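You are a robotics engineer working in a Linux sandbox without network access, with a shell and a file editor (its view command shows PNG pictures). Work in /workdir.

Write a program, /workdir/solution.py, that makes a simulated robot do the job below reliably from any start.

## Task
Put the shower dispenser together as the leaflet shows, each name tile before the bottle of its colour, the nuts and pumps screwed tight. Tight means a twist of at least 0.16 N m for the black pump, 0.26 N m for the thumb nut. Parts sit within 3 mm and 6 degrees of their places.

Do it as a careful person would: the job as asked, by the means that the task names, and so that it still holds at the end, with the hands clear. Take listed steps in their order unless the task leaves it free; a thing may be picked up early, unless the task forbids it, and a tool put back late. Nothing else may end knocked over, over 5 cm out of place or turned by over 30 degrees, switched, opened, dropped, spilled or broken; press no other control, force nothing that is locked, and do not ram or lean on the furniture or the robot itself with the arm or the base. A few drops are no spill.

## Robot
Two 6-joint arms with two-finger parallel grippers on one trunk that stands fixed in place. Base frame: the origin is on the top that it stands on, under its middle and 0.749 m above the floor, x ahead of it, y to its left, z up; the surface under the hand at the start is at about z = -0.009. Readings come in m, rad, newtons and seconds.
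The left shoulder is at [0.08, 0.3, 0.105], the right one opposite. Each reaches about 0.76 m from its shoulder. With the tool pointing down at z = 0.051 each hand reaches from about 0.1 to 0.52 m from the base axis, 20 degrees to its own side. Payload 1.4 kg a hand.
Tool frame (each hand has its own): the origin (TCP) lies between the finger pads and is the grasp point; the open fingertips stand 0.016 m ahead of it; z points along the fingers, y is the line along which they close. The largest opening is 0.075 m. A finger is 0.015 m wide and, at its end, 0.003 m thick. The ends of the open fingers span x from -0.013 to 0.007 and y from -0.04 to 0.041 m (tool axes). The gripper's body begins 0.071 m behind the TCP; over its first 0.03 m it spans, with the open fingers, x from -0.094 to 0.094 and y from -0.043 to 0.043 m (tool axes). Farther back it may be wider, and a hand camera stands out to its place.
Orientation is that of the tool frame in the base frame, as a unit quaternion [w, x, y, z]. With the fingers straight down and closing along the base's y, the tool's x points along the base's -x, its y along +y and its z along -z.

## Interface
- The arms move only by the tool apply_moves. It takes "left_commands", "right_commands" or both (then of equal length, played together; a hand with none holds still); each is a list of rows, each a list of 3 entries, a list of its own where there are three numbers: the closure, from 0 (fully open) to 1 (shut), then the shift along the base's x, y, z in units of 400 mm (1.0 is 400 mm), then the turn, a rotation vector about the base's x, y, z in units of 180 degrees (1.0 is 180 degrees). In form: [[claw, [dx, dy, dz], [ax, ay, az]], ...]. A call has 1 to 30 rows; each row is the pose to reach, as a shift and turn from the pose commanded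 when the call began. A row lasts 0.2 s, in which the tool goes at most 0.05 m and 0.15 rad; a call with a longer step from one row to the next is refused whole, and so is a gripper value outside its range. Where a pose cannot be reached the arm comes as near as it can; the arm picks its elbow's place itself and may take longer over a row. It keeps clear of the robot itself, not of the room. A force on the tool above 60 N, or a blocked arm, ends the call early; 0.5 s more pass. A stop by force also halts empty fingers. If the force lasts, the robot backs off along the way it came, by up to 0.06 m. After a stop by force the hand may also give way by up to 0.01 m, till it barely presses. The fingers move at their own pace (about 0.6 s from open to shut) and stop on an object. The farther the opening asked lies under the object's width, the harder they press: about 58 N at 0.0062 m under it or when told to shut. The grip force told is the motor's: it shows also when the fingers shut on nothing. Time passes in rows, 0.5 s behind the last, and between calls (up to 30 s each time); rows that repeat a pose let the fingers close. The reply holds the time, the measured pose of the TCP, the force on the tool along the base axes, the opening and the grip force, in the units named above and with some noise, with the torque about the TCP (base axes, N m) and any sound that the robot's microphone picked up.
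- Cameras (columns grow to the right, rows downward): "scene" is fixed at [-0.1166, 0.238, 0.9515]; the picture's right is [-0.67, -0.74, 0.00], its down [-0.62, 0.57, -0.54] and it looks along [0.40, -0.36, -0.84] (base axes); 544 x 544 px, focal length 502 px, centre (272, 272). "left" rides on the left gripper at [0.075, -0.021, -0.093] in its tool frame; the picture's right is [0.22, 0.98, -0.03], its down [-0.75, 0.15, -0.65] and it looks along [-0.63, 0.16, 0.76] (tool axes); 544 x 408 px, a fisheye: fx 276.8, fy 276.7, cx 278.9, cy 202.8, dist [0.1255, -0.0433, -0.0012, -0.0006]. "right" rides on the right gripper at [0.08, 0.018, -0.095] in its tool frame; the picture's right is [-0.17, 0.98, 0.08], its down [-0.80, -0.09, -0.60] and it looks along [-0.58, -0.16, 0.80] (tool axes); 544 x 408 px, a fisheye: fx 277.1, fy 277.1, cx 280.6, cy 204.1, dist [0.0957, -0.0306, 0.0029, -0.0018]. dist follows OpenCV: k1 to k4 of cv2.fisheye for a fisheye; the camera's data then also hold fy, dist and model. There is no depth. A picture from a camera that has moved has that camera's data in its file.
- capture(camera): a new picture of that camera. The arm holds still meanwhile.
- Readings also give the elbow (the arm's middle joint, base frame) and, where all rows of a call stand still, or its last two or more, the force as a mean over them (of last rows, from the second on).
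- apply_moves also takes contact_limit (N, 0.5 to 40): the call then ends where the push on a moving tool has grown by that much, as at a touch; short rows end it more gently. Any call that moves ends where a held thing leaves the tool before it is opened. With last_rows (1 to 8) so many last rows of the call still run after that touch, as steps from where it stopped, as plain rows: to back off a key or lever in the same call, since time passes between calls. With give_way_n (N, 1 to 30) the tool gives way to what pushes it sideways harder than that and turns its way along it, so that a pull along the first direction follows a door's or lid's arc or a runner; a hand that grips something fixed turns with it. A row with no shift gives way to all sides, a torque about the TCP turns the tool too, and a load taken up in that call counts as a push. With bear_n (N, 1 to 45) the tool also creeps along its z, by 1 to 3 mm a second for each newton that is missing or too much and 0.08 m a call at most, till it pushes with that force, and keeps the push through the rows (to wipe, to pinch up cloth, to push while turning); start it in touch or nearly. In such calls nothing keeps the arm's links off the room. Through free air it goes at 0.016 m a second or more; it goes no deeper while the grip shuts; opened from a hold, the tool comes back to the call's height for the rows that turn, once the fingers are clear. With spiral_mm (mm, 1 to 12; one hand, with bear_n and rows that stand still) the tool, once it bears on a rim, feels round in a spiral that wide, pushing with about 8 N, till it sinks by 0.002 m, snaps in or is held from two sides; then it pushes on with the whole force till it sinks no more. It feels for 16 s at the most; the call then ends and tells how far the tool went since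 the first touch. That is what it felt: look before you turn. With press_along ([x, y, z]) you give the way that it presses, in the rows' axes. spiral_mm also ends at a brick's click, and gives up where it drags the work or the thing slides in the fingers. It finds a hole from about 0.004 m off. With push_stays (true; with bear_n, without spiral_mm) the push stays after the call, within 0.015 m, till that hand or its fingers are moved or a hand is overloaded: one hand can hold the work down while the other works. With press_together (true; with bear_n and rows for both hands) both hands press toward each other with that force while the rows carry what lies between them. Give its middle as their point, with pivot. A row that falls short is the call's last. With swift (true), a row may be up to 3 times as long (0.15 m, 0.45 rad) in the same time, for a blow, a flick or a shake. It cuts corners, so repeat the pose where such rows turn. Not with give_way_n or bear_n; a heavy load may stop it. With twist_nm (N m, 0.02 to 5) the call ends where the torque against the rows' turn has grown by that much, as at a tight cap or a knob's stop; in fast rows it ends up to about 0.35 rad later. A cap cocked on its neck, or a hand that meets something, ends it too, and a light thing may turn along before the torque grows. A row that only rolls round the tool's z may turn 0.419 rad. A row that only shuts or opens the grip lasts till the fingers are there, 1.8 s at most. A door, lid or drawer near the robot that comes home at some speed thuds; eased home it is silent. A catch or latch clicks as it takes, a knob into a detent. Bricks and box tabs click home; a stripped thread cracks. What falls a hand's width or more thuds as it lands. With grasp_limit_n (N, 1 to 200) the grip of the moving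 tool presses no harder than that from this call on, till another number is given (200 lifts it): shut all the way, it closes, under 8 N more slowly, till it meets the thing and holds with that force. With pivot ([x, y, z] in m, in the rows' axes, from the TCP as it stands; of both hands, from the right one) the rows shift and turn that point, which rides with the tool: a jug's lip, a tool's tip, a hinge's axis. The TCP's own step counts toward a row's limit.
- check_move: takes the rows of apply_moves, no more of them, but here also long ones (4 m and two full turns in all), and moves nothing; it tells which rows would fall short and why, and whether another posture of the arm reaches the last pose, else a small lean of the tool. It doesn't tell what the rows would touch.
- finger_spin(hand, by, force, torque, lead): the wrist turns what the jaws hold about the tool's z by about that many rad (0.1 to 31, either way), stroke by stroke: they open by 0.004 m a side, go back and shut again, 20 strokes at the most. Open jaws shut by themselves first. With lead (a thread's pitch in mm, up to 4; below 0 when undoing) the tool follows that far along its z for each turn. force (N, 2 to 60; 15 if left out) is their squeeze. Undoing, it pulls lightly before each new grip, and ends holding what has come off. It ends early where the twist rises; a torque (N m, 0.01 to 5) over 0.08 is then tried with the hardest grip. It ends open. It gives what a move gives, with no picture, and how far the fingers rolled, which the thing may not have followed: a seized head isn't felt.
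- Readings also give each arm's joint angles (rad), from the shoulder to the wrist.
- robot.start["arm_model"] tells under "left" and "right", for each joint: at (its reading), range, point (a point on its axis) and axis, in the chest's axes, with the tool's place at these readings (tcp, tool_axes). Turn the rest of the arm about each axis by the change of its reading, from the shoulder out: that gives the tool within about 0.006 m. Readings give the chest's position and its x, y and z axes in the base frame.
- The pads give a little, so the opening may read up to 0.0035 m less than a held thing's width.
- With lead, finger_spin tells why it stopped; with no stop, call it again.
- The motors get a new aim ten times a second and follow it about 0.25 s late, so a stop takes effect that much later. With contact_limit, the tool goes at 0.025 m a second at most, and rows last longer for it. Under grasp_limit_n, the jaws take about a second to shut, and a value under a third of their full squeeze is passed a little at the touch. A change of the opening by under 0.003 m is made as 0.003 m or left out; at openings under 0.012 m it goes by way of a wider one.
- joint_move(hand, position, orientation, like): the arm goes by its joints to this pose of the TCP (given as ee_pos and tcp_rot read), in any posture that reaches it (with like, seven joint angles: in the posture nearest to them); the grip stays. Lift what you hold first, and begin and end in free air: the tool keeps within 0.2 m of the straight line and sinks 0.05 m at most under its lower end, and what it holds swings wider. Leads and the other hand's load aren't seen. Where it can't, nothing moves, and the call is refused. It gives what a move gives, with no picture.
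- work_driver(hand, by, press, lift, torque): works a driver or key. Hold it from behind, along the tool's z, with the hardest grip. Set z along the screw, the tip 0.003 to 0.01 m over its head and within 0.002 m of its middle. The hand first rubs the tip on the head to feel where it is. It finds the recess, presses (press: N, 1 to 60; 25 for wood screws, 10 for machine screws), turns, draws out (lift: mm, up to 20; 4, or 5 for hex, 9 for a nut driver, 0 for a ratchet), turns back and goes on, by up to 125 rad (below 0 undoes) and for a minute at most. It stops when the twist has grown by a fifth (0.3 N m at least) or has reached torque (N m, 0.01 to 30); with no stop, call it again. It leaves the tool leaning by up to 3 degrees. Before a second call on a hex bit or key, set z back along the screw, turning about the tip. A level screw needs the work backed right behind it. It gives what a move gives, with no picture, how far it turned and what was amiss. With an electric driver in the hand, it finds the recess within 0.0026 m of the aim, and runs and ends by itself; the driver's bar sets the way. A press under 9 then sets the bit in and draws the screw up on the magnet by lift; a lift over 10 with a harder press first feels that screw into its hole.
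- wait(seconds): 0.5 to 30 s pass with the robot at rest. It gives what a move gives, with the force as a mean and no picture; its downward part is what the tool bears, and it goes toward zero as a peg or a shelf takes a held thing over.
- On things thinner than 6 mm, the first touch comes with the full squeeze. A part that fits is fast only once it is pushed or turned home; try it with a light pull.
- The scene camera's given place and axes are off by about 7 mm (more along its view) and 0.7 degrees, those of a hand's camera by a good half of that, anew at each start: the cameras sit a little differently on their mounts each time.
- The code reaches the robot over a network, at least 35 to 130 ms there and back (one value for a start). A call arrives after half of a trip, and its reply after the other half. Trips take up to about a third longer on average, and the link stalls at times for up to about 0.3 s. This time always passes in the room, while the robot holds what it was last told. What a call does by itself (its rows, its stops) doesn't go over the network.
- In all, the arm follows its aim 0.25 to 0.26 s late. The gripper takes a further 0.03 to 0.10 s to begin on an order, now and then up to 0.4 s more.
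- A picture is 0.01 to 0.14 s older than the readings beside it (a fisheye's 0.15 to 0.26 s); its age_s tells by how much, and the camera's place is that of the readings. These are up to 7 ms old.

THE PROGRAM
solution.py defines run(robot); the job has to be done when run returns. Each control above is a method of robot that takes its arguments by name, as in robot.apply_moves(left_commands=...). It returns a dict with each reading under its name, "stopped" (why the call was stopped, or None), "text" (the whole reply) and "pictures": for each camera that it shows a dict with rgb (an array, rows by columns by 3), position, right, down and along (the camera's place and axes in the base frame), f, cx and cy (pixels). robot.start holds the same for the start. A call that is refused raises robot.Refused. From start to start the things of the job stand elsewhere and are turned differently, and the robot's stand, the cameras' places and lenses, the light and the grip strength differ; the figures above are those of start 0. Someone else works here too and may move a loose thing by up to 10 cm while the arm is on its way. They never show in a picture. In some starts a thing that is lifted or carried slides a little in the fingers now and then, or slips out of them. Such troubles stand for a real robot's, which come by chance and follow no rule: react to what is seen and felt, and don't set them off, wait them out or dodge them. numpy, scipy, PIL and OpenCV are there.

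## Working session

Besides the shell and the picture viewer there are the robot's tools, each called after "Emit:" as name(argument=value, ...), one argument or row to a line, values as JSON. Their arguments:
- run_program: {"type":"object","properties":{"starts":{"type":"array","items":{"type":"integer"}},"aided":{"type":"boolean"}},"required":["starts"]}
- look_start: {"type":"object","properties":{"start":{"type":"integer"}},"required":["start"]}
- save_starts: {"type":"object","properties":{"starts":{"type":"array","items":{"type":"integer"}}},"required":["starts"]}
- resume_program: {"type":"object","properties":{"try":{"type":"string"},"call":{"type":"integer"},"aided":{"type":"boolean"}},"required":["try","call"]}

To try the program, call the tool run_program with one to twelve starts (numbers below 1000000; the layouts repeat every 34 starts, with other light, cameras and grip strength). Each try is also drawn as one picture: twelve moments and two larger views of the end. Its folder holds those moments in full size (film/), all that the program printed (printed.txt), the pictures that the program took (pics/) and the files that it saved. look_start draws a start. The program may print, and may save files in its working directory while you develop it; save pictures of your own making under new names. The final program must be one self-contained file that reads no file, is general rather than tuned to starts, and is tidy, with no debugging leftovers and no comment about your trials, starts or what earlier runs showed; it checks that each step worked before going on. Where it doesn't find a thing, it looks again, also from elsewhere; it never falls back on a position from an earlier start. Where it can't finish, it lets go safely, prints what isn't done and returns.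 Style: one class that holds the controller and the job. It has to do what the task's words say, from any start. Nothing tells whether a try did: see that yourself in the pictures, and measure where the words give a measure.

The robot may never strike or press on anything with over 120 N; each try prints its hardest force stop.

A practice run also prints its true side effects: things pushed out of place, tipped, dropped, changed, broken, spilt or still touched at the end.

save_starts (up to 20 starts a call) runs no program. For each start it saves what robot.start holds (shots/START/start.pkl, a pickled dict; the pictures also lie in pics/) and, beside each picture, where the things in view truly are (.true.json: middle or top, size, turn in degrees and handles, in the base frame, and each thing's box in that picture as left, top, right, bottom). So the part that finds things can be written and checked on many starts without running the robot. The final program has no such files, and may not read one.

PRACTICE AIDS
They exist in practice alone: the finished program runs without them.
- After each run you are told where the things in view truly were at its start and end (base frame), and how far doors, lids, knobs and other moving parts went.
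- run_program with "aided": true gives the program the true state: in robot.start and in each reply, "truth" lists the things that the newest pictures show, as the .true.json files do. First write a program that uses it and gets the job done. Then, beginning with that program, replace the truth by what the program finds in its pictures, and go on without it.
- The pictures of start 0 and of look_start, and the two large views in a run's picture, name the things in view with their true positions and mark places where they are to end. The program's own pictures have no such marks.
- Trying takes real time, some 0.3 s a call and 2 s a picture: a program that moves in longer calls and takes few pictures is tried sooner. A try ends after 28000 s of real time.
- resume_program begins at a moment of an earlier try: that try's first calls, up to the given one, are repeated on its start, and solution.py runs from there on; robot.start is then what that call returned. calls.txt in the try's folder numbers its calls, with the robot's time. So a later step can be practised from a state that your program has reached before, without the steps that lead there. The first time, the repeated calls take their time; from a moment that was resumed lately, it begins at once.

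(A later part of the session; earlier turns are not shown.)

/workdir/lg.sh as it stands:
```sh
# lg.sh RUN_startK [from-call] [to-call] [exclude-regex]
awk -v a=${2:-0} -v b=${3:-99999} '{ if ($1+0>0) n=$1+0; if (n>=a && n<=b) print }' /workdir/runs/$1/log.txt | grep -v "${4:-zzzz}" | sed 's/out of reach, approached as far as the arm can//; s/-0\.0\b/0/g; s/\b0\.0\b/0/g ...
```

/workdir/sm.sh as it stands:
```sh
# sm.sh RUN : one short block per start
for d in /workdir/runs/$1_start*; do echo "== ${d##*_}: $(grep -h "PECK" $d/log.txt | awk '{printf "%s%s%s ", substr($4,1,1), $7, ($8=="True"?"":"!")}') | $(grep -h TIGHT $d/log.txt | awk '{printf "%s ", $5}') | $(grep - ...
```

Emit:
run_program(
  starts=[0,3,4,41,14,15,17,18,19,20,21,22],
  aided=true,
)

```text
start 0: the program ran to its end; ended at 2527 s after 1204 calls; force stops 0; side effects: none; picture: runs/039_start0/film.png
truly, at the start (base frame, m): orange bottle middle [0.406, 0.202, 0.062], turned 49.0 degrees; orange name tile middle [0.264, 0.168, 0.015], turned -93.0 degrees; cream bottle middle [0.109, -0.017, 0.062], turned -9.0 degrees; cream name tile middle [0.26, 0.088, 0.015], turned -93.0 degrees; teal bottle middle [0.442, -0.17, 0.062], turned -24.0 degrees; teal name tile middle [0.257, 0.007, 0.015], turned 87.0 degrees; locking bar middle [0.185, -0.17, 0.007], turned 92.0 degrees; black pump middle [0.107, -0.559, 0.012], turned -120.0 degrees; black pump middle [0.198, -0.595, 0.004], turned -37.0 degrees; black pump middle [0.455, -0.367, 0.01], turned 59.0 degrees; thumb nut middle [0.085, -0.492, -0.001], turned 129.0 degrees; thumb nut middle [0.176, -0.577, -0.001], turned -165.0 degrees; dispenser stand middle [0.326, -0.236, 0.061], turned -88.0 degrees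; tile holder middle [0.26, 0.088, -0.001], turned -93.0 degrees; pump holder middle [0.382, -0.567, 0.104], turned -57.0 degrees; bar rest middle [0.185, -0.17, -0.003], turned -95.0 degrees
truly, at the end (base frame, m): orange bottle middle [0.339, -0.155, 0.07], turned 2.0 degrees; orange name tile middle [0.28, -0.157, 0.026], turned -89.0 degrees; cream bottle middle [0.343, -0.236, 0.07], turned -89.0 degrees; cream name tile middle [0.281, -0.238, 0.026], turned -88.0 degrees; teal bottle middle [0.346, -0.317, 0.07], turned 92.0 degrees; teal name tile middle [0.284, -0.319, 0.026], turned -88.0 degrees; locking bar middle [0.343, -0.234, 0.117], turned -88.0 degrees; black pump middle [0.351, -0.237, 0.105], turned 78.0 degrees; black pump middle [0.347, -0.154, 0.105], turned 93.0 degrees; black pump middle [0.352, -0.321, 0.105], turned 54.0 degrees; thumb nut middle [0.347, -0.376, 0.135], turned -40.0 degrees; thumb nut middle [0.338, -0.095, 0.135], turned 43.0 degrees; dispenser stand middle [0.325, -0.236, 0.061], turned -88.0 degrees; pump holder middle [0.382, -0.567, 0.104], turned -57.0 degrees
The dispenser is assembled.

start 3: the program ran to its end; ended at 4309 s after 2010 calls; force stops 0; side effects: dsp tile was dropped, not set down; picture: runs/039_start3/film.png
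truly, at the start (base frame, m): orange bottle middle [0.253, 0.372, 0.063], turned 36.0 degrees; orange name tile middle [0.221, 0.277, 0.018], turned 84.0 degrees; cream bottle middle [0.438, 0.291, 0.063], turned -68.0 degrees; cream name tile middle [0.205, 0.12, 0.018], turned 84.0 degrees; teal bottle middle [0.45, -0.113, 0.063], turned 122.0 degrees; teal name tile middle [0.213, 0.198, 0.018], turned 84.0 degrees; locking bar middle [0.205, -0.089, 0.011], turned -87.0 degrees; black pump middle [0.319, -0.301, 0.023], turned -15.0 degrees; black pump middle [0.49, -0.322, 0.007], turned -18.0 degrees; black pump middle [0.174, -0.482, 0.022], turned 94.0 degrees; thumb nut middle [0.162, -0.357, 0.002], turned 13.0 degrees; thumb nut middle [0.142, -0.111, 0.002], turned -10.0 degrees; pump holder middle [0.363, -0.396, 0.046], turned -87.0 degrees; tile holder middle [0.213, 0.198, 0.002], turned -96.0 degrees; dispenser stand middle [0.322, -0.088, 0.062], turned -86.0 degrees; leaflet middle [0.626, -0.129, 0.123], turned -90.0 degrees
truly, at the end (base frame, m): orange bottle middle [0.333, -0.009, 0.071], turned 4.0 degrees; orange name tile middle [0.274, -0.012, 0.028], turned 94.0 degrees; cream bottle middle [0.338, -0.087, 0.071], turned 2.0 degrees; cream name tile middle [0.356, -0.381, 0.102], turned -132.0 degrees; teal bottle middle [0.343, -0.166, 0.071], turned -177.0 degrees; teal name tile middle [0.284, -0.169, 0.028], turned -86.0 degrees; locking bar middle [0.337, -0.087, 0.116], turned 94.0 degrees; black pump middle [0.344, -0.173, 0.105], turned 8.0 degrees; black pump middle [0.338, -0.015, 0.105], turned 37.0 degrees; black pump middle [0.345, -0.089, 0.105], turned 79.0 degrees; thumb nut middle [0.287, -0.121, 0.031], turned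 -61.0 degrees; thumb nut middle [0.346, -0.223, 0.132], turned 106.0 degrees; pump holder middle [0.363, -0.396, 0.046], turned -87.0 degrees; tile holder middle [0.215, 0.198, 0.002], turned -96.0 degrees
Mishap: the nut is not in the fingers as it should be
Mishap: a nut is nowhere to be seen
Mishap: a nut is nowhere to be seen
Mishap: a nut is nowhere to be seen
Mishap: something keeps the tile from its place
Mishap: something keeps the tile from its place
Mishap: something keeps the fingers from the tile
Mishap: the tile is not in the fingers as it should be
Not done: 1 x nut, 1 x tile

start 4: the program ran to its end; ended at 2501 s after 1216 calls; force stops 0; side effects: none; picture: runs/039_start4/film.png
truly, at the start (base frame, m): orange bottle middle [0.485, 0.574, 0.059], turned 154.0 degrees; orange name tile middle [0.33, 0.611, 0.016], turned 77.0 degrees; cream bottle middle [0.13, 0.378, 0.059], turned -178.0 degrees; cream name tile middle [0.295, 0.465, 0.016], turned 77.0 degrees; teal bottle middle [0.144, 0.548, 0.059], turned -144.0 degrees; teal name tile middle [0.312, 0.538, 0.016], turned 77.0 degrees; locking bar middle [0.246, 0.223, 0.009], turned 85.0 degrees; black pump middle [0.215, 0.039, 0.005], turned 48.0 degrees; black pump middle [0.488, 0.278, 0.02], turned 43.0 degrees; black pump middle [0.254, -0.115, 0.005], turned -69.0 degrees; thumb nut middle [0.125, 0.049, 0.0], turned -155.0 degrees; thumb nut middle [0.517, 0.185, 0.0], turned -7.0 degrees; dispenser stand middle [0.344, 0.208, 0.058], turned -95.0 degrees; pump holder middle [0.402, -0.128, 0.043], turned -113.0 degrees; bar rest middle [0.246, 0.223, 0.0], turned -94.0 degrees; tile holder middle [0.312, 0.538, 0.001], turned -103.0 degrees
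truly, at the end (base frame, m): orange bottle middle [0.367, 0.282, 0.067], turned -5.0 degrees; orange name tile middle [0.309, 0.286, 0.026], turned 85.0 degrees; cream bottle middle [0.36, 0.207, 0.067], turned 174.0 degrees; cream name tile middle [0.304, 0.211, 0.026], turned 85.0 degrees; teal bottle middle [0.354, 0.131, 0.067], turned 85.0 degrees; teal name tile middle [0.298, 0.136, 0.026], turned 86.0 degrees; locking bar middle [0.361, 0.207, 0.11], turned -95.0 degrees; black pump middle [0.354, 0.211, 0.099], turned -125.0 degrees; black pump middle [0.364, 0.289, 0.099], turned -160.0 degrees; black pump middle [0.351, 0.138, 0.099], turned -156.0 degrees; thumb nut middle [0.371, 0.337, 0.126], turned -21.0 degrees; thumb nut middle [0.349, 0.077, 0.126], turned 155.0 degrees; dispenser stand middle [0.344, 0.208, 0.058], turned -95.0 degrees; bar rest middle [0.247, 0.223, 0.0], turned -94.0 degrees; pump holder middle [0.402, -0.128, 0.043], turned -113.0 degrees
The dispenser is assembled.

start 41: the program ran to its end; ended at 3039 s after 1476 calls; force stops 0; side effects: none; picture: runs/039_start41/film.png
truly, at the start (base frame, m): orange bottle middle [0.454, 0.139, 0.064], turned -20.0 degrees; orange name tile middle [0.346, 0.6, 0.022], turned -95.0 degrees; cream bottle middle [0.484, 0.474, 0.064], turned 22.0 degrees; cream name tile middle [0.332, 0.452, 0.022], turned -95.0 degrees; teal bottle middle [0.569, 0.661, 0.064], turned 14.0 degrees; teal name tile middle [0.339, 0.526, 0.022], turned 85.0 degrees; locking bar middle [0.232, 0.209, 0.017], turned 84.0 degrees; black pump middle [0.291, -0.195, 0.011], turned 10.0 degrees; black pump middle [0.365, -0.072, 0.019], turned 80.0 degrees; black pump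 middle [0.337, -0.147, 0.015], turned 61.0 degrees; thumb nut middle [0.125, 0.202, 0.006], turned -179.0 degrees; thumb nut middle [0.053, 0.159, 0.006], turned 136.0 degrees; tile holder middle [0.339, 0.526, 0.007], turned -95.0 degrees; pump holder middle [0.396, -0.065, 0.048], turned -62.0 degrees; bar rest middle [0.23, 0.211, 0.006], turned -94.0 degrees; dispenser stand middle [0.353, 0.231, 0.063], turned -97.0 degrees
truly, at the end (base frame, m): orange bottle middle [0.374, 0.307, 0.072], turned -104.0 degrees; orange name tile middle [0.321, 0.32, 0.031], turned -104.0 degrees; cream bottle middle [0.357, 0.235, 0.072], turned -14.0 degrees; cream name tile middle [0.472, 0.451, 0.002], turned -85.0 degrees; teal bottle middle [0.339, 0.163, 0.072], turned -15.0 degrees; teal name tile middle [0.285, 0.176, 0.031], turned 75.0 degrees; locking bar middle [0.357, 0.236, 0.114], turned -104.0 degrees; black pump middle [0.363, 0.232, 0.103], turned 64.0 degrees; black pump middle [0.345, 0.166, 0.103], turned 110.0 degrees; black pump middle [0.378, 0.3, 0.103], turned 27.0 degrees; thumb nut middle [0.325, 0.111, 0.13], turned 155.0 degrees; thumb nut middle [0.387, 0.36, 0.13], turned 167.0 degrees; dispenser stand middle [0.341, 0.239, 0.063], turned -104.0 degrees; bar rest middle [0.23, 0.211, 0.006], turned -94.0 degrees
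Mishap: the pump is not where it was
Mishap: the tile is not in the fingers as it should be
Mishap: the tile is out of reach
Mishap: the tile is out of reach
Mishap: the tile is out of reach
Not done: 1 x tile

start 14: the program ran to its end; ended at 1873 s after 857 calls; force stops 0; side effects: none; picture: runs/039_start14/film.png
truly, at the start (base frame, m): orange bottle middle [0.255, 0.217, 0.056], turned -7.0 degrees; orange name tile middle [0.317, -0.015, 0.015], turned 89.0 degrees; cream bottle middle [0.412, 0.035, 0.056], turned -69.0 degrees; cream name tile middle [0.318, 0.127, 0.015], turned 89.0 degrees; teal bottle middle [0.13, 0.014, 0.056], turned 137.0 degrees; teal name tile middle [0.317, 0.056, 0.015], turned 89.0 degrees; locking bar middle [0.179, -0.191, 0.01], turned 93.0 degrees; black pump middle [0.496, -0.304, 0.004], turned -18.0 degrees; black pump middle [0.464, -0.36, 0.004], turned -9.0 degrees; black pump middle [0.209, -0.424, 0.009], turned 69.0 degrees; thumb nut middle [0.433, -0.283, 0.0], turned -31.0 degrees; thumb nut middle [0.27, -0.624, 0.0], turned 110.0 degrees; dispenser stand middle [0.329, -0.216, 0.055], turned -88.0 degrees; pump holder middle [0.42, -0.516, 0.093], turned 120.0 degrees; leaflet middle [0.651, -0.251, 0.126], turned -88.0 degrees; bar rest middle [0.184, -0.191, 0.0], turned -67.0 degrees
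truly, at the end (base frame, m): orange bottle middle [0.341, -0.145, 0.063], turned 2.0 degrees; orange name tile middle [0.317, -0.015, 0.015], turned 89.0 degrees; cream bottle middle [0.344, -0.216, 0.063], turned -88.0 degrees; cream name tile middle [0.318, 0.127, 0.015], turned 89.0 degrees; teal bottle middle [0.347, -0.288, 0.063], turned -178.0 degrees; teal name tile middle [0.317, 0.056, 0.015], turned 89.0 degrees; locking bar middle [0.284, -0.226, 0.022], turned -77.0 degrees; black pump middle [0.496, -0.304, 0.004], turned -18.0 degrees; black pump middle [0.464, -0.36, 0.004], turned -9.0 degrees; black pump middle [0.209, -0.424, 0.009], turned 69.0 degrees; thumb nut middle [0.433, -0.283, 0.0], turned -31.0 degrees; thumb nut middle [0.27, -0.624, 0.0], turned 110.0 degrees; pump holder middle [0.42, -0.516, 0.093], turned 120.0 degrees; dispenser stand middle [0.329, -0.216, 0.055], turned -88.0 degrees
Mishap: stopped in row 28 (right hand): the held thing left the tool; the commanded pose is now the measured one
Mishap: a bar is nowhere to be seen
Mishap: a bar is nowhere to be seen
Mishap: a bar is nowhere to be seen
Stopped: gave up
Not done: 1 x bar, 2 x nut, 3 x pump, 3 x tile

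start 15: the program ran to its end; ended at 3944 s after 1884 calls; force stops 0; side effects: none; picture: runs/039_start15/film.png
truly, at the start (base frame, m): orange bottle middle [0.452, 0.09, 0.063], turned 84.0 degrees; orange name tile middle [0.339, 0.329, 0.016], turned -112.0 degrees; cream bottle middle [0.539, 0.209, 0.063], turned 100.0 degrees; cream name tile middle [0.307, 0.254, 0.016], turned 69.0 degrees; teal bottle middle [0.145, -0.021, 0.063], turned -20.0 degrees; teal name tile middle [0.276, 0.179, 0.016], turned 68.0 degrees; locking bar middle [0.237, -0.114, 0.009], turned -85.0 degrees; black pump middle [0.404, -0.438, 0.013], turned 124.0 degrees; black pump middle [0.502, -0.26, 0.013], turned -65.0 degrees; thumb nut middle [0.483, -0.065, 0.0], turned -134.0 degrees; thumb nut middle [0.17, -0.338, 0.0], turned 12.0 degrees; pump holder middle [0.318, -0.426, 0.105], turned -92.0 degrees; tile holder middle [0.307, 0.254, 0.0], turned -112.0 degrees; dispenser stand middle [0.366, -0.117, 0.062], turned -95.0 degrees; bar rest middle [0.237, -0.115, -0.002], turned -87.0 degrees; leaflet middle [0.618, -0.099, 0.119], turned -84.0 degrees
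truly, at the end (base frame, m): orange bottle middle [0.39, -0.037, 0.072], turned -6.0 degrees; orange name tile middle [0.33, -0.033, 0.027], turned -95.0 degrees; cream bottle middle [0.383, -0.118, 0.072], turned 84.0 degrees; cream name tile middle [0.323, -0.112, 0.027], turned 84.0 degrees; teal bottle middle [0.376, -0.199, 0.072], turned -5.0 degrees; teal name tile middle [0.315, -0.193, 0.027], turned 84.0 degrees; locking bar middle [0.383, -0.117, 0.118], turned 84.0 degrees; black pump middle [0.384, -0.2, 0.106], turned 84.0 degrees; black pump middle [0.391, -0.116, 0.106], turned 104.0 degrees; black pump middle [0.397, -0.033, 0.106], turned 121.0 degrees; thumb nut middle [0.37, -0.258, 0.135], turned -27.0 degrees; thumb nut middle [0.451, 0.242, 0.005], turned 70.0 degrees; pump holder middle [0.318, -0.426, 0.105], turned -92.0 degrees; tile holder middle [0.308, 0.254, 0.0], turned -112.0 degrees
Mishap: the nut is not where it was
Mishap: the nut is not in the fingers as it should be
Mishap: the nut does not sit in its place
Mishap: the nut does not sit in its place
Mishap: the tile is not in the fingers as it should be
Not done: 1 x nut

start 17: the program ran to its end; ended at 2463 s after 1184 calls; force stops 0; side effects: none; picture: runs/039_start17/film.png
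truly, at the start (base frame, m): orange bottle middle [0.42, 0.125, 0.06], turned -109.0 degrees; orange name tile middle [0.272, 0.075, 0.018], turned -84.0 degrees; cream bottle middle [0.438, -0.036, 0.06], turned -75.0 degrees; cream name tile middle [0.279, 0.003, 0.018], turned 96.0 degrees; teal bottle middle [0.111, 0.158, 0.06], turned 145.0 degrees; teal name tile middle [0.265, 0.147, 0.018], turned -84.0 degrees; locking bar middle [0.163, -0.219, 0.012], turned -99.0 degrees; black pump middle [0.387, -0.446, 0.01], turned 35.0 degrees; black pump middle [0.116, -0.526, 0.008], turned -133.0 degrees; black pump middle [0.321, -0.364, 0.017], turned 8.0 degrees; thumb nut middle [0.4, -0.332, 0.003], turned 93.0 degrees; thumb nut middle [0.239, -0.379, 0.003], turned -125.0 degrees; dispenser stand middle [0.293, -0.202, 0.059], turned -96.0 degrees; leaflet middle [0.586, -0.267, 0.137], turned -95.0 degrees; pump holder middle [0.296, -0.504, 0.044], turned -96.0 degrees; tile holder middle [0.272, 0.075, 0.004], turned -84.0 degrees
truly, at the end (base frame, m): orange bottle middle [0.32, -0.131, 0.068], turned 170.0 degrees; orange name tile middle [0.268, -0.123, 0.028], turned -100.0 degrees; cream bottle middle [0.308, -0.203, 0.068], turned -10.0 degrees; cream name tile middle [0.255, -0.194, 0.028], turned 80.0 degrees; teal bottle middle [0.296, -0.274, 0.068], turned 79.0 degrees; teal name tile middle [0.243, -0.265, 0.028], turned -100.0 degrees; locking bar middle [0.308, -0.202, 0.109], turned 80.0 degrees; black pump middle [0.315, -0.126, 0.098], turned -134.0 degrees; black pump middle [0.306, -0.196, 0.098], turned -163.0 degrees; black pump middle [0.293, -0.267, 0.098], turned -161.0 degrees; thumb nut middle [0.286, -0.326, 0.123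], turned -70.0 degrees; thumb nut middle [0.33, -0.08, 0.124], turned 141.0 degrees; dispenser stand middle [0.293, -0.2, 0.059], turned -100.0 degrees; pump holder middle [0.296, -0.504, 0.044], turned -96.0 degrees; bar rest middle [0.159, -0.219, 0.003], turned -97.0 degrees
Mishap: the nut is not where it was
The dispenser is assembled.

start 18: the program ran to its end; ended at 2774 s after 1322 calls; force stops 0; side effects: none; picture: runs/039_start18/film.png
truly, at the start (base frame, m): orange bottle middle [0.103, 0.145, 0.064], turned -148.0 degrees; orange name tile middle [0.292, 0.144, 0.02], turned -101.0 degrees; cream bottle middle [0.376, 0.032, 0.064], turned -8.0 degrees; cream name tile middle [0.306, 0.22, 0.02], turned 79.0 degrees; teal bottle middle [0.399, 0.154, 0.064], turned 106.0 degrees; teal name tile middle [0.277, 0.068, 0.02], turned -101.0 degrees; locking bar middle [0.179, -0.17, 0.014], turned 77.0 degrees; black pump middle [0.11, -0.111, 0.009], turned 23.0 degrees; black pump middle [0.223, -0.428, 0.023], turned 59.0 degrees; black pump middle [0.181, -0.508, 0.009], turned 38.0 degrees; thumb nut middle [0.426, -0.477, 0.004], turned -106.0 degrees; thumb nut middle [0.376, -0.499, 0.004], turned -110.0 degrees; leaflet middle [0.52, -0.222, 0.136], turned -92.0 degrees; dispenser stand middle [0.316, -0.17, 0.063], turned -94.0 degrees; tile holder middle [0.292, 0.144, 0.005], turned -101.0 degrees; pump holder middle [0.291, -0.51, 0.048], turned -71.0 degrees
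truly, at the end (base frame, m): orange bottle middle [0.342, -0.09, 0.073], turned 172.0 degrees; orange name tile middle [0.286, -0.084, 0.03], turned -97.0 degrees; cream bottle middle [0.333, -0.167, 0.073], turned -8.0 degrees; cream name tile middle [0.276, -0.161, 0.03], turned 83.0 degrees; teal bottle middle [0.324, -0.243, 0.073], turned 82.0 degrees; teal name tile middle [0.202, -0.194, 0.002], turned -146.0 degrees; locking bar middle [0.334, -0.166, 0.117], turned -97.0 degrees; black pump middle [0.332, -0.159, 0.105], turned -168.0 degrees; black pump middle [0.339, -0.083, 0.105], turned -158.0 degrees; black pump middle [0.326, -0.236, 0.105], turned 166.0 degrees; thumb nut middle [0.349, -0.034, 0.133], turned 132.0 degrees; thumb nut middle [0.318, -0.299, 0.133], turned 94.0 degrees; leaflet middle [0.52, -0.222, 0.136], turned -92.0 degrees; pump holder middle [0.291, -0.51, 0.048], turned -71.0 degrees; dispenser stand middle [0.317, -0.165, 0.063], turned -97.0 degrees
Mishap: the nut is not in the fingers as it should be
Mishap: there is no clear way for the right arm
Mishap: the tile is not in the fingers as it should be
Mishap: the tile is out of reach
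Mishap: the tile is out of reach
Mishap: the tile is out of reach
Not done: 1 x tile

start 19: the program ran to its end; ended at 3423 s after 1750 calls; force stops 0; side effects: none; picture: runs/039_start19/film.png
truly, at the start (base frame, m): orange bottle middle [0.289, 0.543, 0.064], turned -13.0 degrees; orange name tile middle [0.194, 0.589, 0.017], turned 98.0 degrees; cream bottle middle [0.463, 0.555, 0.064], turned -104.0 degrees; cream name tile middle [0.183, 0.669, 0.017], turned 98.0 degrees; teal bottle middle [0.117, 0.523, 0.064], turned -78.0 degrees; teal name tile middle [0.205, 0.509, 0.017], turned 98.0 degrees; locking bar middle [0.188, 0.288, 0.009], turned 94.0 degrees; black pump middle [0.178, -0.092, 0.014], turned 140.0 degrees; black pump middle [0.126, 0.133, 0.018], turned 24.0 degrees; black pump middle [0.255, 0.062, 0.016], turned 76.0 degrees; thumb nut middle [0.454, 0.065, 0.001], turned 73.0 degrees; thumb nut middle [0.301, -0.137, 0.001], turned -93.0 degrees; dispenser stand middle [0.295, 0.295, 0.063], turned -83.0 degrees; leaflet middle [0.584, 0.268, 0.12], turned -87.0 degrees; bar rest middle [0.191, 0.287, -0.001], turned -86.0 degrees; pump holder middle [0.363, -0.019, 0.047], turned -65.0 degrees
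truly, at the end (base frame, m): orange bottle middle [0.301, 0.378, 0.073], turned 97.0 degrees; orange name tile middle [0.24, 0.371, 0.028], turned 97.0 degrees; cream bottle middle [0.312, 0.298, 0.073], turned -174.0 degrees; cream name tile middle [0.25, 0.29, 0.028], turned -83.0 degrees; teal bottle middle [0.322, 0.218, 0.073], turned -173.0 degrees; teal name tile middle [0.262, 0.211, 0.028], turned 97.0 degrees; locking bar middle [0.312, 0.298, 0.119], turned 97.0 degrees; black pump middle [0.328, 0.223, 0.107], turned 128.0 degrees; black pump middle [0.313, 0.305, 0.107], turned 172.0 degrees; black pump middle [0.295, 0.372, 0.107], turned -48.0 degrees; thumb nut middle [0.294, 0.437, 0.137], turned -29.0 degrees; thumb nut middle [0.329, 0.159, 0.137], turned 61.0 degrees; dispenser stand middle [0.294, 0.296, 0.063], turned -83.0 degrees; bar rest middle [0.191, 0.287, -0.001], turned -86.0 degrees
Mishap: the nut is not where it was
Mishap: something keeps the pump from its place
The dispenser is assembled.

start 20: the program ran to its end; ended at 2741 s after 1264 calls; force stops 0; side effects: none; picture: runs/039_start20/film.png
truly, at the start (base frame, m): orange bottle middle [0.31, 0.475, 0.058], turned 87.0 degrees; orange name tile middle [0.144, 0.5, 0.016], turned -94.0 degrees; cream bottle middle [0.423, 0.122, 0.058], turned -14.0 degrees; cream name tile middle [0.149, 0.575, 0.016], turned 86.0 degrees; teal bottle middle [0.344, 0.603, 0.058], turned -164.0 degrees; teal name tile middle [0.138, 0.426, 0.016], turned -94.0 degrees; locking bar middle [0.176, 0.2, 0.009], turned 87.0 degrees; black pump middle [0.187, -0.172, 0.009], turned 173.0 degrees; black pump middle [0.272, -0.119, 0.009], turned 111.0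 degrees; black pump middle [0.392, -0.206, 0.006], turned 64.0 degrees; thumb nut middle [0.347, -0.259, 0.0], turned 104.0 degrees; thumb nut middle [0.438, 0.05, 0.0], turned -145.0 degrees; dispenser stand middle [0.338, 0.22, 0.057], turned -103.0 degrees; pump holder middle [0.322, -0.08, 0.042], turned -104.0 degrees; leaflet middle [0.639, 0.228, 0.136], turned -88.0 degrees; bar rest middle [0.172, 0.202, -0.001], turned -96.0 degrees
truly, at the end (base frame, m): orange bottle middle [0.372, 0.3, 0.066], turned 149.0 degrees; orange name tile middle [0.325, 0.328, 0.025], turned -121.0 degrees; cream bottle middle [0.335, 0.236, 0.066], turned -31.0 degrees; cream name tile middle [0.286, 0.264, 0.025], turned 59.0 degrees; teal bottle middle [0.296, 0.171, 0.066], turned -121.0 degrees; teal name tile middle [0.26, 0.322, -0.004], turned 82.0 degrees; locking bar middle [0.333, 0.235, 0.109], turned -121.0 degrees; black pump middle [0.295, 0.179, 0.098], turned -173.0 degrees; black pump middle [0.373, 0.293, 0.098], turned 10.0 degrees; black pump middle [0.336, 0.229, 0.098], turned 8.0 degrees; thumb nut middle [0.268, 0.125, 0.125], turned -140.0 degrees; thumb nut middle [0.4, 0.347, 0.125], turned -24.0 degrees; dispenser stand middle [0.321, 0.244, 0.057], turned -121.0 degrees
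Mishap: the stand is not where it was
Mishap: the tile is not in the fingers as it should be
Mishap: the tile is out of reach
Mishap: the tile is out of reach
Mishap: the tile is out of reach
Not done: 1 x tile

start 21: the program ran to its end; ended at 3028 s after 1402 calls; force stops 0; side effects: none; picture: runs/039_start21/film.png
truly, at the start (base frame, m): orange bottle middle [0.417, 0.483, 0.061], turned -39.0 degrees; orange name tile middle [0.309, 0.301, 0.02], turned 99.0 degrees; cream bottle middle [0.076, 0.461, 0.061], turned 121.0 degrees; cream name tile middle [0.298, 0.371, 0.02], turned 99.0 degrees; teal bottle middle [0.419, 0.176, 0.061], turned 115.0 degrees; teal name tile middle [0.286, 0.441, 0.02], turned 99.0 degrees; locking bar middle [0.194, 0.094, 0.016], turned 93.0 degrees; black pump middle [0.179, -0.071, 0.013], turned -73.0 degrees; black pump middle [0.201, -0.258, 0.01], turned 58.0 degrees; black pump middle [0.241, -0.091, 0.018], turned 57.0 degrees; thumb nut middle [0.118, -0.007, 0.006], turned 43.0 degrees; thumb nut middle [0.204, -0.077, 0.006], turned -144.0 degrees; pump holder middle [0.351, -0.249, 0.046], turned -109.0 degrees; tile holder middle [0.298, 0.371, 0.006], turned -81.0 degrees; dispenser stand middle [0.3, 0.1, 0.06], turned -89.0 degrees; leaflet middle [0.603, 0.163, 0.136], turned -93.0 degrees
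truly, at the end (base frame, m): orange bottle middle [0.315, 0.172, 0.068], turned -179.0 degrees; orange name tile middle [0.199, 0.221, 0.001], turned 92.0 degrees; cream bottle middle [0.316, 0.101, 0.068], turned -180.0 degrees; cream name tile middle [0.263, 0.1, 0.03], turned 91.0 degrees; teal bottle middle [0.316, 0.03, 0.068], turned 0.0 degrees; teal name tile middle [0.263, 0.03, 0.03], turned 90.0 degrees; locking bar middle [0.316, 0.102, 0.109], turned 90.0 degrees; black pump middle [0.323, 0.099, 0.098], turned 78.0 degrees; black pump middle [0.323, 0.029, 0.098], turned 88.0 degrees; black pump middle [0.321, 0.176, 0.098], turned 124.0 degrees; thumb nut middle [0.317, -0.022, 0.124], turned 92.0 degrees; thumb nut middle [0.314, 0.223, 0.125], turned -38.0 degrees; pump holder middle [0.351, -0.249, 0.046], turned -109.0 degrees; tile holder middle [0.298, 0.373, 0.006], turned -81.0 degrees
Mishap: something keeps the bottle from its place
Mishap: the nut is not in the fingers as it should be
Mishap: the tile is not in the fingers as it should be
Mishap: the tile is out of reach
Mishap: the tile is out of reach
Mishap: the tile is out of reach
Not done: 1 x tile

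start 22: the program ran to its end; ended at 2891 s after 1351 calls; force stops 0; side effects: none; picture: runs/039_start22/film.png
truly, at the start (base frame, m): orange bottle middle [0.277, 0.194, 0.06], turned -55.0 degrees; orange name tile middle [0.196, 0.107, 0.021], turned 122.0 degrees; cream bottle middle [0.166, -0.097, 0.06], turned 173.0 degrees; cream name tile middle [0.233, 0.049, 0.021], turned -58.0 degrees; teal bottle middle [0.45, -0.181, 0.06], turned 66.0 degrees; teal name tile middle [0.159, 0.166, 0.021], turned -58.0 degrees; locking bar middle [0.251, -0.198, 0.016], turned 97.0 degrees; black pump middle [0.351, -0.672, 0.019], turned -55.0 degrees; black pump middle [0.315, -0.392, 0.018], turned -40.0 degrees; black pump middle [0.489, -0.231, 0.018], turned -67.0 degrees; thumb nut middle [0.171, -0.309, 0.006], turned -5.0 degrees; thumb nut middle [0.335, -0.404, 0.006], turned -142.0 degrees; dispenser stand middle [0.353, -0.215, 0.059], turned -84.0 degrees; bar rest middle [0.246, -0.199, 0.006], turned -86.0 degrees; pump holder middle [0.445, -0.553, 0.096], turned 118.0 degrees; tile holder middle [0.196, 0.107, 0.007], turned -58.0 degrees
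truly, at the end (base frame, m): orange bottle middle [0.36, -0.145, 0.068], turned -175.0 degrees; orange name tile middle [0.31, -0.15, 0.03], turned 95.0 degrees; cream bottle middle [0.367, -0.213, 0.068], turned 95.0 degrees; cream name tile middle [0.316, -0.219, 0.03], turned 95.0 degrees; teal bottle middle [0.374, -0.283, 0.068], turned 95.0 degrees; teal name tile middle [0.404, 0.093, 0.002], turned 59.0 degrees; locking bar middle [0.367, -0.213, 0.108], turned -85.0 degrees; black pump middle [0.354, -0.143, 0.097], turned -100.0 degrees; black pump middle [0.36, -0.212, 0.097], turned -104.0 degrees; black pump middle [0.381, -0.28, 0.097], turned 109.0 degrees; thumb nut middle [0.356, -0.094, 0.122], turned -15.0 degrees; thumb nut middle [0.379, -0.333, 0.122], turned -32.0 degrees; dispenser stand middle [0.353, -0.215, 0.059], turned -85.0 degrees; bar rest middle [0.246, -0.199, 0.006], turned -86.0 degrees
Mishap: the tile is not in the fingers as it should be
Mishap: the tile is out of reach
Mishap: the tile is out of reach
Mishap: the tile is out of reach
Not done: 1 x tile
```

```bash
cd /workdir; ./sm.sh 039 7; grep -h DROP runs/039*/log.txt
```

```text
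== start0: b1 b2 b3 b1 b1 n2 n1 p1 p1 p1 p1 p1 p4 t1 t1 t1  | 2.20 2.19 2.20  | t2527 196 {}
862 t1832 SEARCH pump 3 missing 1 -> 0
== start14: b1 b1 b1  |  | t1873 158 {'bar': 1, 'nut': 2, 'pump': 3, 'tile': 3}
258 t547 SEARCH bar 3 missing 1 -> 1
327 t677 SEARCH bar 36 missing 1 -> 0
   #341 apply_moves stopped in row 28 (right hand): the held thing left the tool; the commanded pose is now the measured one
343 t719 MISHAP bar stopped in row 28 (right hand): the held thing left the tool; the commanded pose is now the measured one @ advance fit t
422 t864 SEARCH bar 33 missing 1 -> 1
445 t937 SEARCH bar 43 missing 1 -> 1
479 t1012 SEARCH bar 59 missing 1 -> 1
== start15: b1 b1 b1 b1 b1 b1 b1 n1 n1 n1 p1 p4 p1 p4 p1 p8! p1 p3 t1 t1 t1  | 2.15 2.16 2.15  | t3944 337 {'nut': 1}
309 t635 RETRY bar
443 t883 MISHAP nut the nut is not where it was @ advance take
481 t982 MISHAP nut the nut is not in the fingers as it should be @ advance fit insert sight see_held check_grip
567 t1132 SEARCH nut 36 missing 1 -> 0
795 t1709 UNSEATED thumb nut (-1 1) foot 136 yaw 87 tilt 180 want foot 137
795 t1709 MISHAP nut the nut does not sit in its place @ advance fit confirm
   #844 apply_moves heard: thud
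== start17: b1 b1 b1 b1 b1 n1 n1 p1 p1 p1 p1 p2 p4 t1 t1 t2  | 1.79 1.79 1.80  | t2463 182 {}
381 t795 MISHAP nut the nut is not where it was @ advance take
395 t825 SEARCH nut 3 missing 1 -> 0
== start18: b1 b1 b1 b1 b1 n1 n1 p1 p1 p1 p2 p1 p6 t1 t1  | 1.88 1.89 1.85  | t2774 207 {'tile': 1}
   #390 apply_moves heard: thud
397 t849 MISHAP nut the nut is not in the fingers as it should be @ advance fit insert sight see_held check_grip
481 t1002 SEARCH nut 35 missing 1 -> 0
718 t1521 MISHAP pump there is no clear way for the right arm @ advance fit travel route
1202 t2530 MISHAP tile the tile is not in the fingers as it should be @ advance fit insert sight see_held check_grip
1286 t2692 SEARCH tile 34 missing 1 -> 0
1292 t2709 MISHAP tile the tile is out of reach @ advance take
== start19: b1 b1 b1 b1 b1 n1 n1 p1 p3 p1 p8! p1 p8! p1 p1 p7 p1 p1 t1 t1 t2  | 2.13 2.13 2.11  | t3423 271 {}
370 t764 MISHAP nut the nut is not where it was @ advance take
387 t810 SEARCH nut 3 missing 1 -> 0
805 t1650 RETRY pump
917 t1810 RETRY pump
1035 t1983 MISHAP pump something keeps the pump from its place @ advance fit insert peck hover
1320 t2557 SEARCH pump 3 missing 1 -> 0
1394 t2693 SEARCH pump 37 missing 1 -> 0
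== start20: b1 b1 b1 b1 b1 n1 n1 p1 p1 p1 p1 p1 p2 t1 t1  | 2.36 2.36  | t2741 207 {'tile': 1}
   MOVED dispenser stand (0.336, 0.223, 0.057) [0.337, 0.227, 0.057] call 598
   MOVED dispenser stand (0.334, 0.229, 0.057) [0.322, 0.245, 0.057] call 775
783 t1739 MISHAP pump the stand is not where it was @ advance screw confirm see_stand
   #1143 apply_moves heard: thud
1149 t2509 MISHAP tile the tile is not in the fingers as it should be @ advance fit insert sight see_held check_grip
1228 t2660 SEARCH tile 32 missing 1 -> 0
1235 t2682 MISHAP tile the tile is out of reach @ advance take
== start21: b1 b1 b1 b3 b1 n1 n1 p1 p1 p1 p2 p1 p1 t1 t2  | 2.20 2.18 2.19  | t3028 202 {'tile': 1}
232 t542 MISHAP bottle something keeps the bottle from its place @ advance fit insert hover
   #452 apply_moves heard: thud, thud
459 t997 MISHAP nut the nut is not in the fingers as it should be @ advance fit insert sight see_held check_grip
542 t1155 SEARCH nut 34 missing 1 -> 0
1281 t2777 MISHAP tile the tile is not in the fingers as it should be @ advance fit insert sight see_held check_grip
1364 t2931 SEARCH tile 35 missing 1 -> 0
1370 t2948 MISHAP tile the tile is out of reach @ advance take
== start22: b1 b4 b1 b1 b1 n1 n2 p1 p1 p1 p1 p1 p1 t1 t1  | 1.72 1.71 1.71  | t2891 203 {'tile': 1}
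1120 t2351 MISHAP tile the tile is not in the fingers as it should be @ advance put_down see_held check_grip
1204 t2518 SEARCH tile 34 missing 1 -> 0
1232 t2593 SEARCH tile 47 missing 1 -> 1
1273 t2700 SEARCH tile 65 missing 1 -> 1
1313 t2796 SEARCH tile 82 missing 1 -> 0
1319 t2811 MISHAP tile the tile is out of reach @ advance take
1334 t2845 MISHAP tile the tile is out of reach @ advance take
== start3: b1 b1 b1 b1 b1 n1 p1 p8! p1 p2 p1 p2 p1 p8! p1 p1 t1 t1  | 2.35 2.34 2.35  | t4309 279 {'nut': 1, 'tile': 1}
   #382 apply_moves heard: thud
389 t860 MISHAP nut the nut is not in the fingers as it should be @ advance fit insert sight see_held check_grip
475 t1022 SEARCH nut 36 missing 1 -> 1
496 t1073 SEARCH nut 46 missing 1 -> 1
535 t1162 SEARCH nut 63 missing 1 -> 1
569 t1242 SEARCH nut 79 missing 1 -> 1
569 t1242 MISHAP nut a nut is nowhere to be seen @ advance locate
== start4: b1 b1 b1 b1 b1 n1 n1 p1 p2 p1 p1 p1 p1 t1 t2 t1  | 1.88 1.87 1.87  | t2501 191 {}
781 t1648 SEARCH pump 3 missing 1 -> 0
853 t1779 SEARCH pump 38 missing 1 -> 0
== start41: b1 b1 b1 b1 b1 n1 n1 p1 p4 p1 p1 p1 p8! p1 p1 t3 t1  | 2.30 2.29 2.29  | t3039 227 {'tile': 1}
635 t1339 MISHAP pump the pump is not where it was @ advance take
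650 t1372 SEARCH pump 3 missing 1 -> 1
   MOVED dispenser stand (0.349, 0.235, 0.063) [0.344, 0.235, 0.063] call 824
912 t1919 SEARCH pump 32 missing 1 -> 0
1055 t2174 RETRY pump
   MOVED dispenser stand (0.344, 0.235, 0.063) [0.341, 0.239, 0.063] call 1211
1360 t2800 MISHAP tile the tile is not in the fingers as it should be @ advance fit insert sight see_held check_grip
847 t1806 DROP ('pump', 2) row 20/21 [0.411 0.013 0.043]
472 t963 DROP ('nut', 1) row 2/35 [ 0.203 -0.318  0.05 ]
1672 t3478 DROP ('tile', 2) row 16/22 [0.237 0.091 0.04 ]
389 t836 DROP ('nut', 1) row 4/25 [ 0.451 -0.493  0.099]
1194 t2519 DROP ('tile', 2) row 19/24 [ 0.258 -0.235  0.051]
1306 t2532 DROP ('pump', 2) row 37/65 [ 0.281 -0.101  0.071]
1142 t2498 DROP ('tile', 2) row 28/47 [0.29  0.315 0.143]
451 t984 DROP ('nut', 1) row 10/19 [0.328 0.056 0.238]
1273 t2765 DROP ('tile', 2) row 19/22 [0.255 0.191 0.055]
1115 t2346 DROP ('tile', 2) row 22/24 [0.431 0.007 0.032]
381 t848 DROP ('nut', 1) row 20/34 [ 0.312 -0.122  0.181]
2001 t4290 DROP ('tile', 2) row 18/32 [ 0.343 -0.37   0.191]
767 t1621 DROP ('pump', 2) row 16/27 [ 0.406 -0.069  0.138]
1351 t2780 DROP ('tile', 2) row 13/42 [0.32  0.405 0.091]
```

```bash
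cd /workdir
./lg.sh 039_start21 205 235; echo; ./lg.sh 039_start14 245 345 "stand4"
```

```text
206 t482 stand2 0.79 n675 [0.4 2.1 0.5 | 0.1 -0.1 0] z 0.4
206 t482 SEATED orange bottle (-1 1) foot 7 yaw -91 tilt 0 want foot 8
206 t482 TAKE bottle left cost 2.5 lean -10 w45 [0.072 0.466 0.001] 
210 t496 refit1 bottle 0.77 [1.3 1.0 0.2 | 0 0 0] true off 7 tilt 0/0
210 t496 settle 0 [0.2 0.2 -0.7 | 0.5 -0.5 0.1] -> [0.2 0.2 -0.7 | 0.5 -0.5 0.1]
214 t503 settle 3 [0.3 1.4 1.3 | 0.4 -0.3 -0.1] -> [-0.6 -0.7 0.4 | -0.3 -0.1 -0.5]
215 t504 width 45.0 of 44.8
   FORCE 23 call 221
223 t528 stand1 0.56 n253 [-6.3 -2.5 0.6 | -0.3 0.7 0.1] z 1.1
223 t528 stand1 0.76 n246 [1.6 5.0 -6.3 | 0 -0.5 0.7] z -5.3
223 t528 held 0.67 [0.9 -0.6 -0.8 | 0.8 0.3 -0.3]
223 t528 OVER kin 26.2 [-23.7 41.4 26.9 | 6.0 3.7 -7.6] cream bottle (-20 35) foot 29 yaw 82 tilt 7
   FORCE 17 call 224
   FORCE 14 call 225
232 t542 settle 9 [39.8 25.1 0.8 | 4.4 -5.0 -7.5] -> [51.9 39.6 0.2 | 8.2 -10.4 -3.4]
232 t542 MISHAP bottle something keeps the bottle from its place @ advance fit insert hover

252 t540 stand2 0.68 n638 [-0.2 0.5 1.3 | 0.2 -0.2 0.2] z 2.2
252 t540 SEATED orange bottle (1 -1) foot 7 yaw 90 tilt 0 want foot 8
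258 t547 refit3 bar 0.46 [-0.1 -0.9 0.1 | -0.3 -0.3 -0.3] true off 2 tilt 0/1
258 t547 refit3 bar 0.49 [-0.3 0.2 0.6 | -0.3 -0.2 -0.3] true off 2 tilt 0/1
258 t547 refit3 bar 0.48 [1.4 1.2 2.9 | -0.5 -0.3 0.1] true off 2 tilt 0/1
258 t547 refit3 bar 0.34 [2.7 1.9 2.8 | -0.3 -0.2 0] true off 71 tilt 0/0
258 t547 refit3 bar 0.33 [0.5 -2.1 1.2 | -0.4 -0.3 1.9] true off 71 tilt 0/0
258 t547 refit3 bar 0.28 [2.0 2.5 0.9 | -0.3 -0.3 0.4] true off 46 tilt 0/0
258 t547 refit3 bar 0.25 [0.6 0.3 3.8 | -0.2 -0.1 -1.0] true off 131 tilt 0/0
258 t547 refit3 bar 0.26 [-0.5 -1.0 3.1 | 0 -0.1 -0.4] true off 46 tilt 0/0
258 t547 refit3 bar 0.22 [-3.7 3.1 3.6 | 0 -0.1 -2.3] true off 108 tilt 0/0
258 t547 refit3 bar 0.23 [-4.4 1.6 1.9 | -0.2 -0.1 2.3] true off 133 tilt 0/0
258 t547 refit3 bar 0.30 [0.8 2.0 6.5 | 1.0 0.1 -0.1] true off 2 tilt 0/1
258 t547 refit3 bar 0.35 [-1.1 3.9 13.7 | -0.3 -0.2 0.2] true off 71 tilt 0/0
258 t547 refit3 bar 0.37 [-2.8 5.4 10.4 | -0.2 -0.2 0.9] true off 71 tilt 0/0
258 t547 refit3 bar 0.19 [0.6 0.8 0.2 | -0.3 -0.2 -1.7] true off 44 tilt 0/0
258 t547 refit3 bar 0.16 [-3.2 1.9 -0.4 | 0.2 0 1.6] true off 139 tilt 0/0
258 t547 refit3 bar 0.23 [0.6 -1.5 -1.2 | -0.3 -0.1 -0.3] true off 137 tilt 0/0
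258 t547 refit3 bar 0.25 [-2.0 4.0 8.2 | 0.7 -0.2 -0.7] true off 41 tilt 0/1
258 t547 refit3 bar 0.22 [1.6 0.5 -1.3 | 0.2 0 -0.3] true off 21 tilt 0/0
258 t547 SEARCH bar 3 missing 1 -> 1
327 t677 SEARCH bar 36 missing 1 -> 0
333 t694 refit3 bar 0.68 [-0.6 -0.2 -1.1 | 0 0.1 -0.1] true off 2 tilt 0/0
333 t694 refit3 bar 0.68 [0 0.2 0 | -0.1 0 0] true off 2 tilt 0/0
333 t694 TAKE bar right cost 8.0 lean -0 w36 [ 0.177 -0.191  0.013] 
337 t704 refit1 bar 0.75 [0.2 0.9 0.5 | 0 0 0.4] true off 2 tilt 0/0
337 t704 settle 0 [0 -0.7 0.5 | 0.4 0.1 -0.6] -> [0 -0.7 0.5 | 0.4 0.1 -0.6]
338 t706 settle 0 [-0.1 0.5 0.6 | 0.3 0.1 -0.3] -> [-0.1 0.5 0.6 | 0.3 0.1 -0.3]
339 t708 width 35.4 of 35.9
   #341 apply_moves stopped in row 28 (right hand): the held thing left the tool; the commanded pose is now the measured one
343 t719 MISHAP bar stopped in row 28 (right hand): the held thing left the tool; the commanded pose is now the measured one @ advance fit travel foll
```

```bash
cd /workdir; ./lg.sh 039_start19 690 1040 "stand1\|held" | cut -c1-130 | head -60
```

```text
691 t1468 settle 2 [-1.8 0.7 0.6 | 0.4 0.4 -0.1] -> [-0.4 0.4 1.3 | 0.4 0 0.3]
692 t1469 width 32.5 of 33.5
699 t1488 OVER kin 115.9 [-0.7 2.0 115.3 | 2.5 0.1 0.8] black pump (-8 4) foot 165 yaw 261 tilt 3
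701 t1491 settle 2 [5.9 2.2 7.7 | -0.3 -2.3 0.7] -> [-0.3 -0.6 -1.8 | -1.4 -2.1 0.7]
703 t1491 OVER kin 105.8 [-0.6 -5.1 105.0 | 2.0 -1.0 1.0] black pump (-9 -4) foot 155 yaw 262 tilt 3
703 t1491 settle 0 [-1.6 -0.5 -4.7 | -1.6 -1.9 0.9] -> [-1.6 -0.5 -4.7 | -1.6 -1.9 0.9]
708 t1498 OVER kin 91.9 [-3.6 -4.6 92.2 | 1.7 -1.1 0.7] black pump (-11 -3) foot 143 yaw 262 tilt 3
708 t1498 PECK pump mouth 100.9 1 True
723 t1534 OVER kin 23.9 [1.6 -0.6 24.8 | -0.3 1.1 -0.2] black pump (-6 3) foot 74 yaw 260 tilt 1
725 t1538 settle 2 [-0.3 -1.4 11.6 | 0.6 0.5 -0.2] -> [0.4 0.4 -0.2 | -0.5 0.5 -0.2]
731 t1545 OVER kin 18.1 [0.4 -0.4 17.4 | -0.2 0.4 0.3] black pump (-8 4) foot 67 yaw 260 tilt 1
734 t1550 settle 3 [-0.7 -0.7 4.1 | 0 0.3 0.3] -> [-0.1 0.2 -0.9 | -0.9 0 0.3]
740 t1558 OVER kin 16.7 [-0.5 0.4 16.7 | -0.3 0 0.6] black pump (-8 4) foot 66 yaw 261 tilt 1
747 t1568 settle 7 [1.4 1.0 3.4 | -0.5 0.4 0.6] -> [0.3 0.3 -0.6 | -0.4 -0.1 -0.6]
753 t1576 OVER kin 17.4 [-1.5 -1.0 17.6 | -0.2 -0.1 0.1] black pump (-9 4) foot 67 yaw 260 tilt 2
757 t1582 settle 4 [-2.2 2.3 4.4 | -0.5 0.2 0.1] -> [-0.3 0 1.8 | 0.1 0.5 -0.9]
763 t1589 OVER kin 18.1 [0.7 0.4 17.8 | -0.1 0.7 -0.5] black pump (-7 7) foot 67 yaw 259 tilt 2
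765 t1592 settle 2 [1.0 -1.6 4.5 | 0.2 0.3 -0.5] -> [-0.1 -0.1 1.1 | 0.8 1.0 -0.1]
771 t1600 OVER kin 15.2 [-0.1 0.6 15.8 | -0.6 0 0] black pump (-8 6) foot 65 yaw 260 tilt 2
779 t1612 settle 8 [1.3 1.9 2.5 | -0.5 0.6 0] -> [-0.5 -0.2 1.9 | -0.9 0.3 -1.0]
785 t1619 OVER kin 19.1 [-1.4 -1.0 18.4 | 0.2 0 0.5] black pump (-9 5) foot 68 yaw 260 tilt 3
794 t1632 settle 9 [-2.7 0.9 5.1 | -0.4 -0.1 0.5] -> [-1.6 0.3 1.4 | -0.1 -0.4 -0.4]
800 t1640 OVER kin 18.8 [-0.3 -1.8 19.0 | 0.1 0.4 0.2] black pump (-8 4) foot 68 yaw 259 tilt 3
801 t1642 settle 1 [0 -0.2 5.7 | 0 0.1 0.2] -> [-0.5 0.3 0.7 | -0.3 0.4 0.2]
805 t1650 PECK pump mouth 9.2 8 False
805 t1650 RETRY pump
811 t1662 OVER kin 115.9 [-2.1 1.0 116.2 | 4.4 0.3 0.1] black pump (-10 6) foot 165 yaw 259 tilt 3
820 t1675 settle 9 [7.8 4.1 8.7 | 0.1 -4.2 0] -> [0.1 0 -0.1 | 0 -4.3 -1.6]
822 t1675 OVER kin 107.3 [0.7 -7.4 107.4 | 4.9 0.1 -1.4] black pump (-7 -2) foot 157 yaw 257 tilt 3
822 t1675 settle 0 [0.7 0.2 -2.0 | -0.2 -4.6 -1.5] -> [0.7 0.2 -2.0 | -0.2 -4.6 -1.5]
826 t1680 OVER kin 92.3 [-0.3 -6.8 92.4 | 4.2 -0.7 -1.3] black pump (-8 -2) foot 141 yaw 257 tilt 3
826 t1680 PECK pump mouth 100.9 1 True
837 t1699 OVER kin 22.0 [3.5 2.3 21.9 | -0.8 0.9 -0.1] black pump (-5 4) foot 71 yaw 258 tilt 1
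838 t1701 settle 1 [2.8 -2.8 8.6 | 0.4 1.0 -0.1] -> [0.1 0 -0.8 | -0.2 1.2 0.2]
844 t1709 OVER kin 16.0 [-2.5 -2.1 16.5 | -0.2 0.3 1.2] black pump (-10 0) foot 66 yaw 259 tilt 0
846 t1712 settle 2 [-2.7 2.0 3.3 | -0.1 0.3 1.2] -> [0.4 0.5 -0.5 | 0.5 0.9 0.7]
852 t1720 OVER kin 19.3 [-0.8 2.6 18.4 | 1.3 -0.5 0.3] black pump (-10 4) foot 68 yaw 258 tilt 0
861 t1732 settle 9 [3.6 1.6 5.1 | -0.8 -1.3 0.3] -> [0.4 -0.7 2.0 | 0.3 -1.7 -1.6]
866 t1738 OVER kin 19.5 [-1.4 -2.3 19.9 | -1.2 0.7 -0.2] black pump (-10 -1) foot 69 yaw 257 tilt 1
875 t1751 settle 9 [-3.4 2.0 6.7 | 0.1 1.4 -0.2] -> [-0.5 -0.4 2.4 | -0.1 1.3 -1.2]
881 t1758 OVER kin 16.3 [3.9 1.8 17.7 | -1.2 0.2 -0.6] black pump (-4 4) foot 66 yaw 257 tilt 0
886 t1766 settle 5 [2.7 -4.7 4.5 | -0.4 1.3 -0.6] -> [0 -0.5 1.4 | -0.7 0.5 -0.2]
892 t1773 OVER kin 16.3 [-1.5 -2.5 15.6 | 0.3 0 1.0] black pump (-9 1) foot 65 yaw 257 tilt 1
896 t1779 settle 4 [-1.9 2.9 2.4 | -0.4 -0.3 1.0] -> [-0.5 -0.4 0.8 | -1.0 -0.2 0.3]
902 t1787 OVER kin 17.6 [-0.1 1.1 18.0 | -0.6 -0.3 0.4] black pump (-8 4) foot 66 yaw 256 tilt 1
905 t1792 settle 3 [-0.5 -0.2 4.8 | -0.8 0.7 0.4] -> [-0.1 0.5 -0.2 | -0.4 0.6 -0.1]
911 t1799 OVER kin 19.3 [-0.1 -0.6 18.9 | 0.3 0.3 0.2] black pump (-8 3) foot 68 yaw 256 tilt 1
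913 t1802 settle 2 [1.2 -0.4 5.7 | -0.1 -0.2 0.2] -> [0 0.1 0.2 | 0 0.6 0.5]
917 t1810 PECK pump mouth 9.2 8 False
917 t1810 RETRY pump
922 t1823 OVER kin 113.9 [-3.0 -0.3 113.6 | -0.3 -0.3 0.4] black pump (-11 2) foot 164 yaw 256 tilt 1
924 t1826 settle 2 [-0.9 2.9 5.9 | -1.1 0.4 0.4] -> [0 0.5 -1.3 | -0.8 0.1 -0.9]
925 t1826 OVER kin 106.4 [-0.1 0.2 106.4 | 0.6 -0.2 -0.8] black pump (-8 4) foot 157 yaw 255 tilt 1
925 t1826 settle 0 [1.3 0.7 -3.4 | -1.0 -0.4 -0.9] -> [1.3 0.7 -3.4 | -1.0 -0.4 -0.9]
928 t1830 OVER kin 83.3 [0.4 1.5 83.2 | 2.4 -2.2 -0.9] black pump (-7 4) foot 132 yaw 255 tilt 2
928 t1830 PECK pump mouth 100.9 1 True
937 t1847 OVER kin 11.0 [-0.5 -1.6 12.1 | 0.4 -0.9 0.3] black pump (-9 -1) foot 61 yaw 256 tilt 2
939 t1851 settle 2 [-1.5 0.6 -1.1 | -1.3 -0.4 0.3] -> [-0.2 -0.5 1.5 | 0 -0.8 -0.8]
945 t1858 OVER kin 21.4 [-1.7 -1.0 20.4 | 1.0 0.3 -0.2] black pump (-11 -1) foot 70 yaw 256 tilt 2
954 t1871 settle 9 [-1.5 1.3 7.2 | 0 -0.9 -0.2] -> [-0.4 2.5 2.4 | 1.4 -1.2 -0.8]
```

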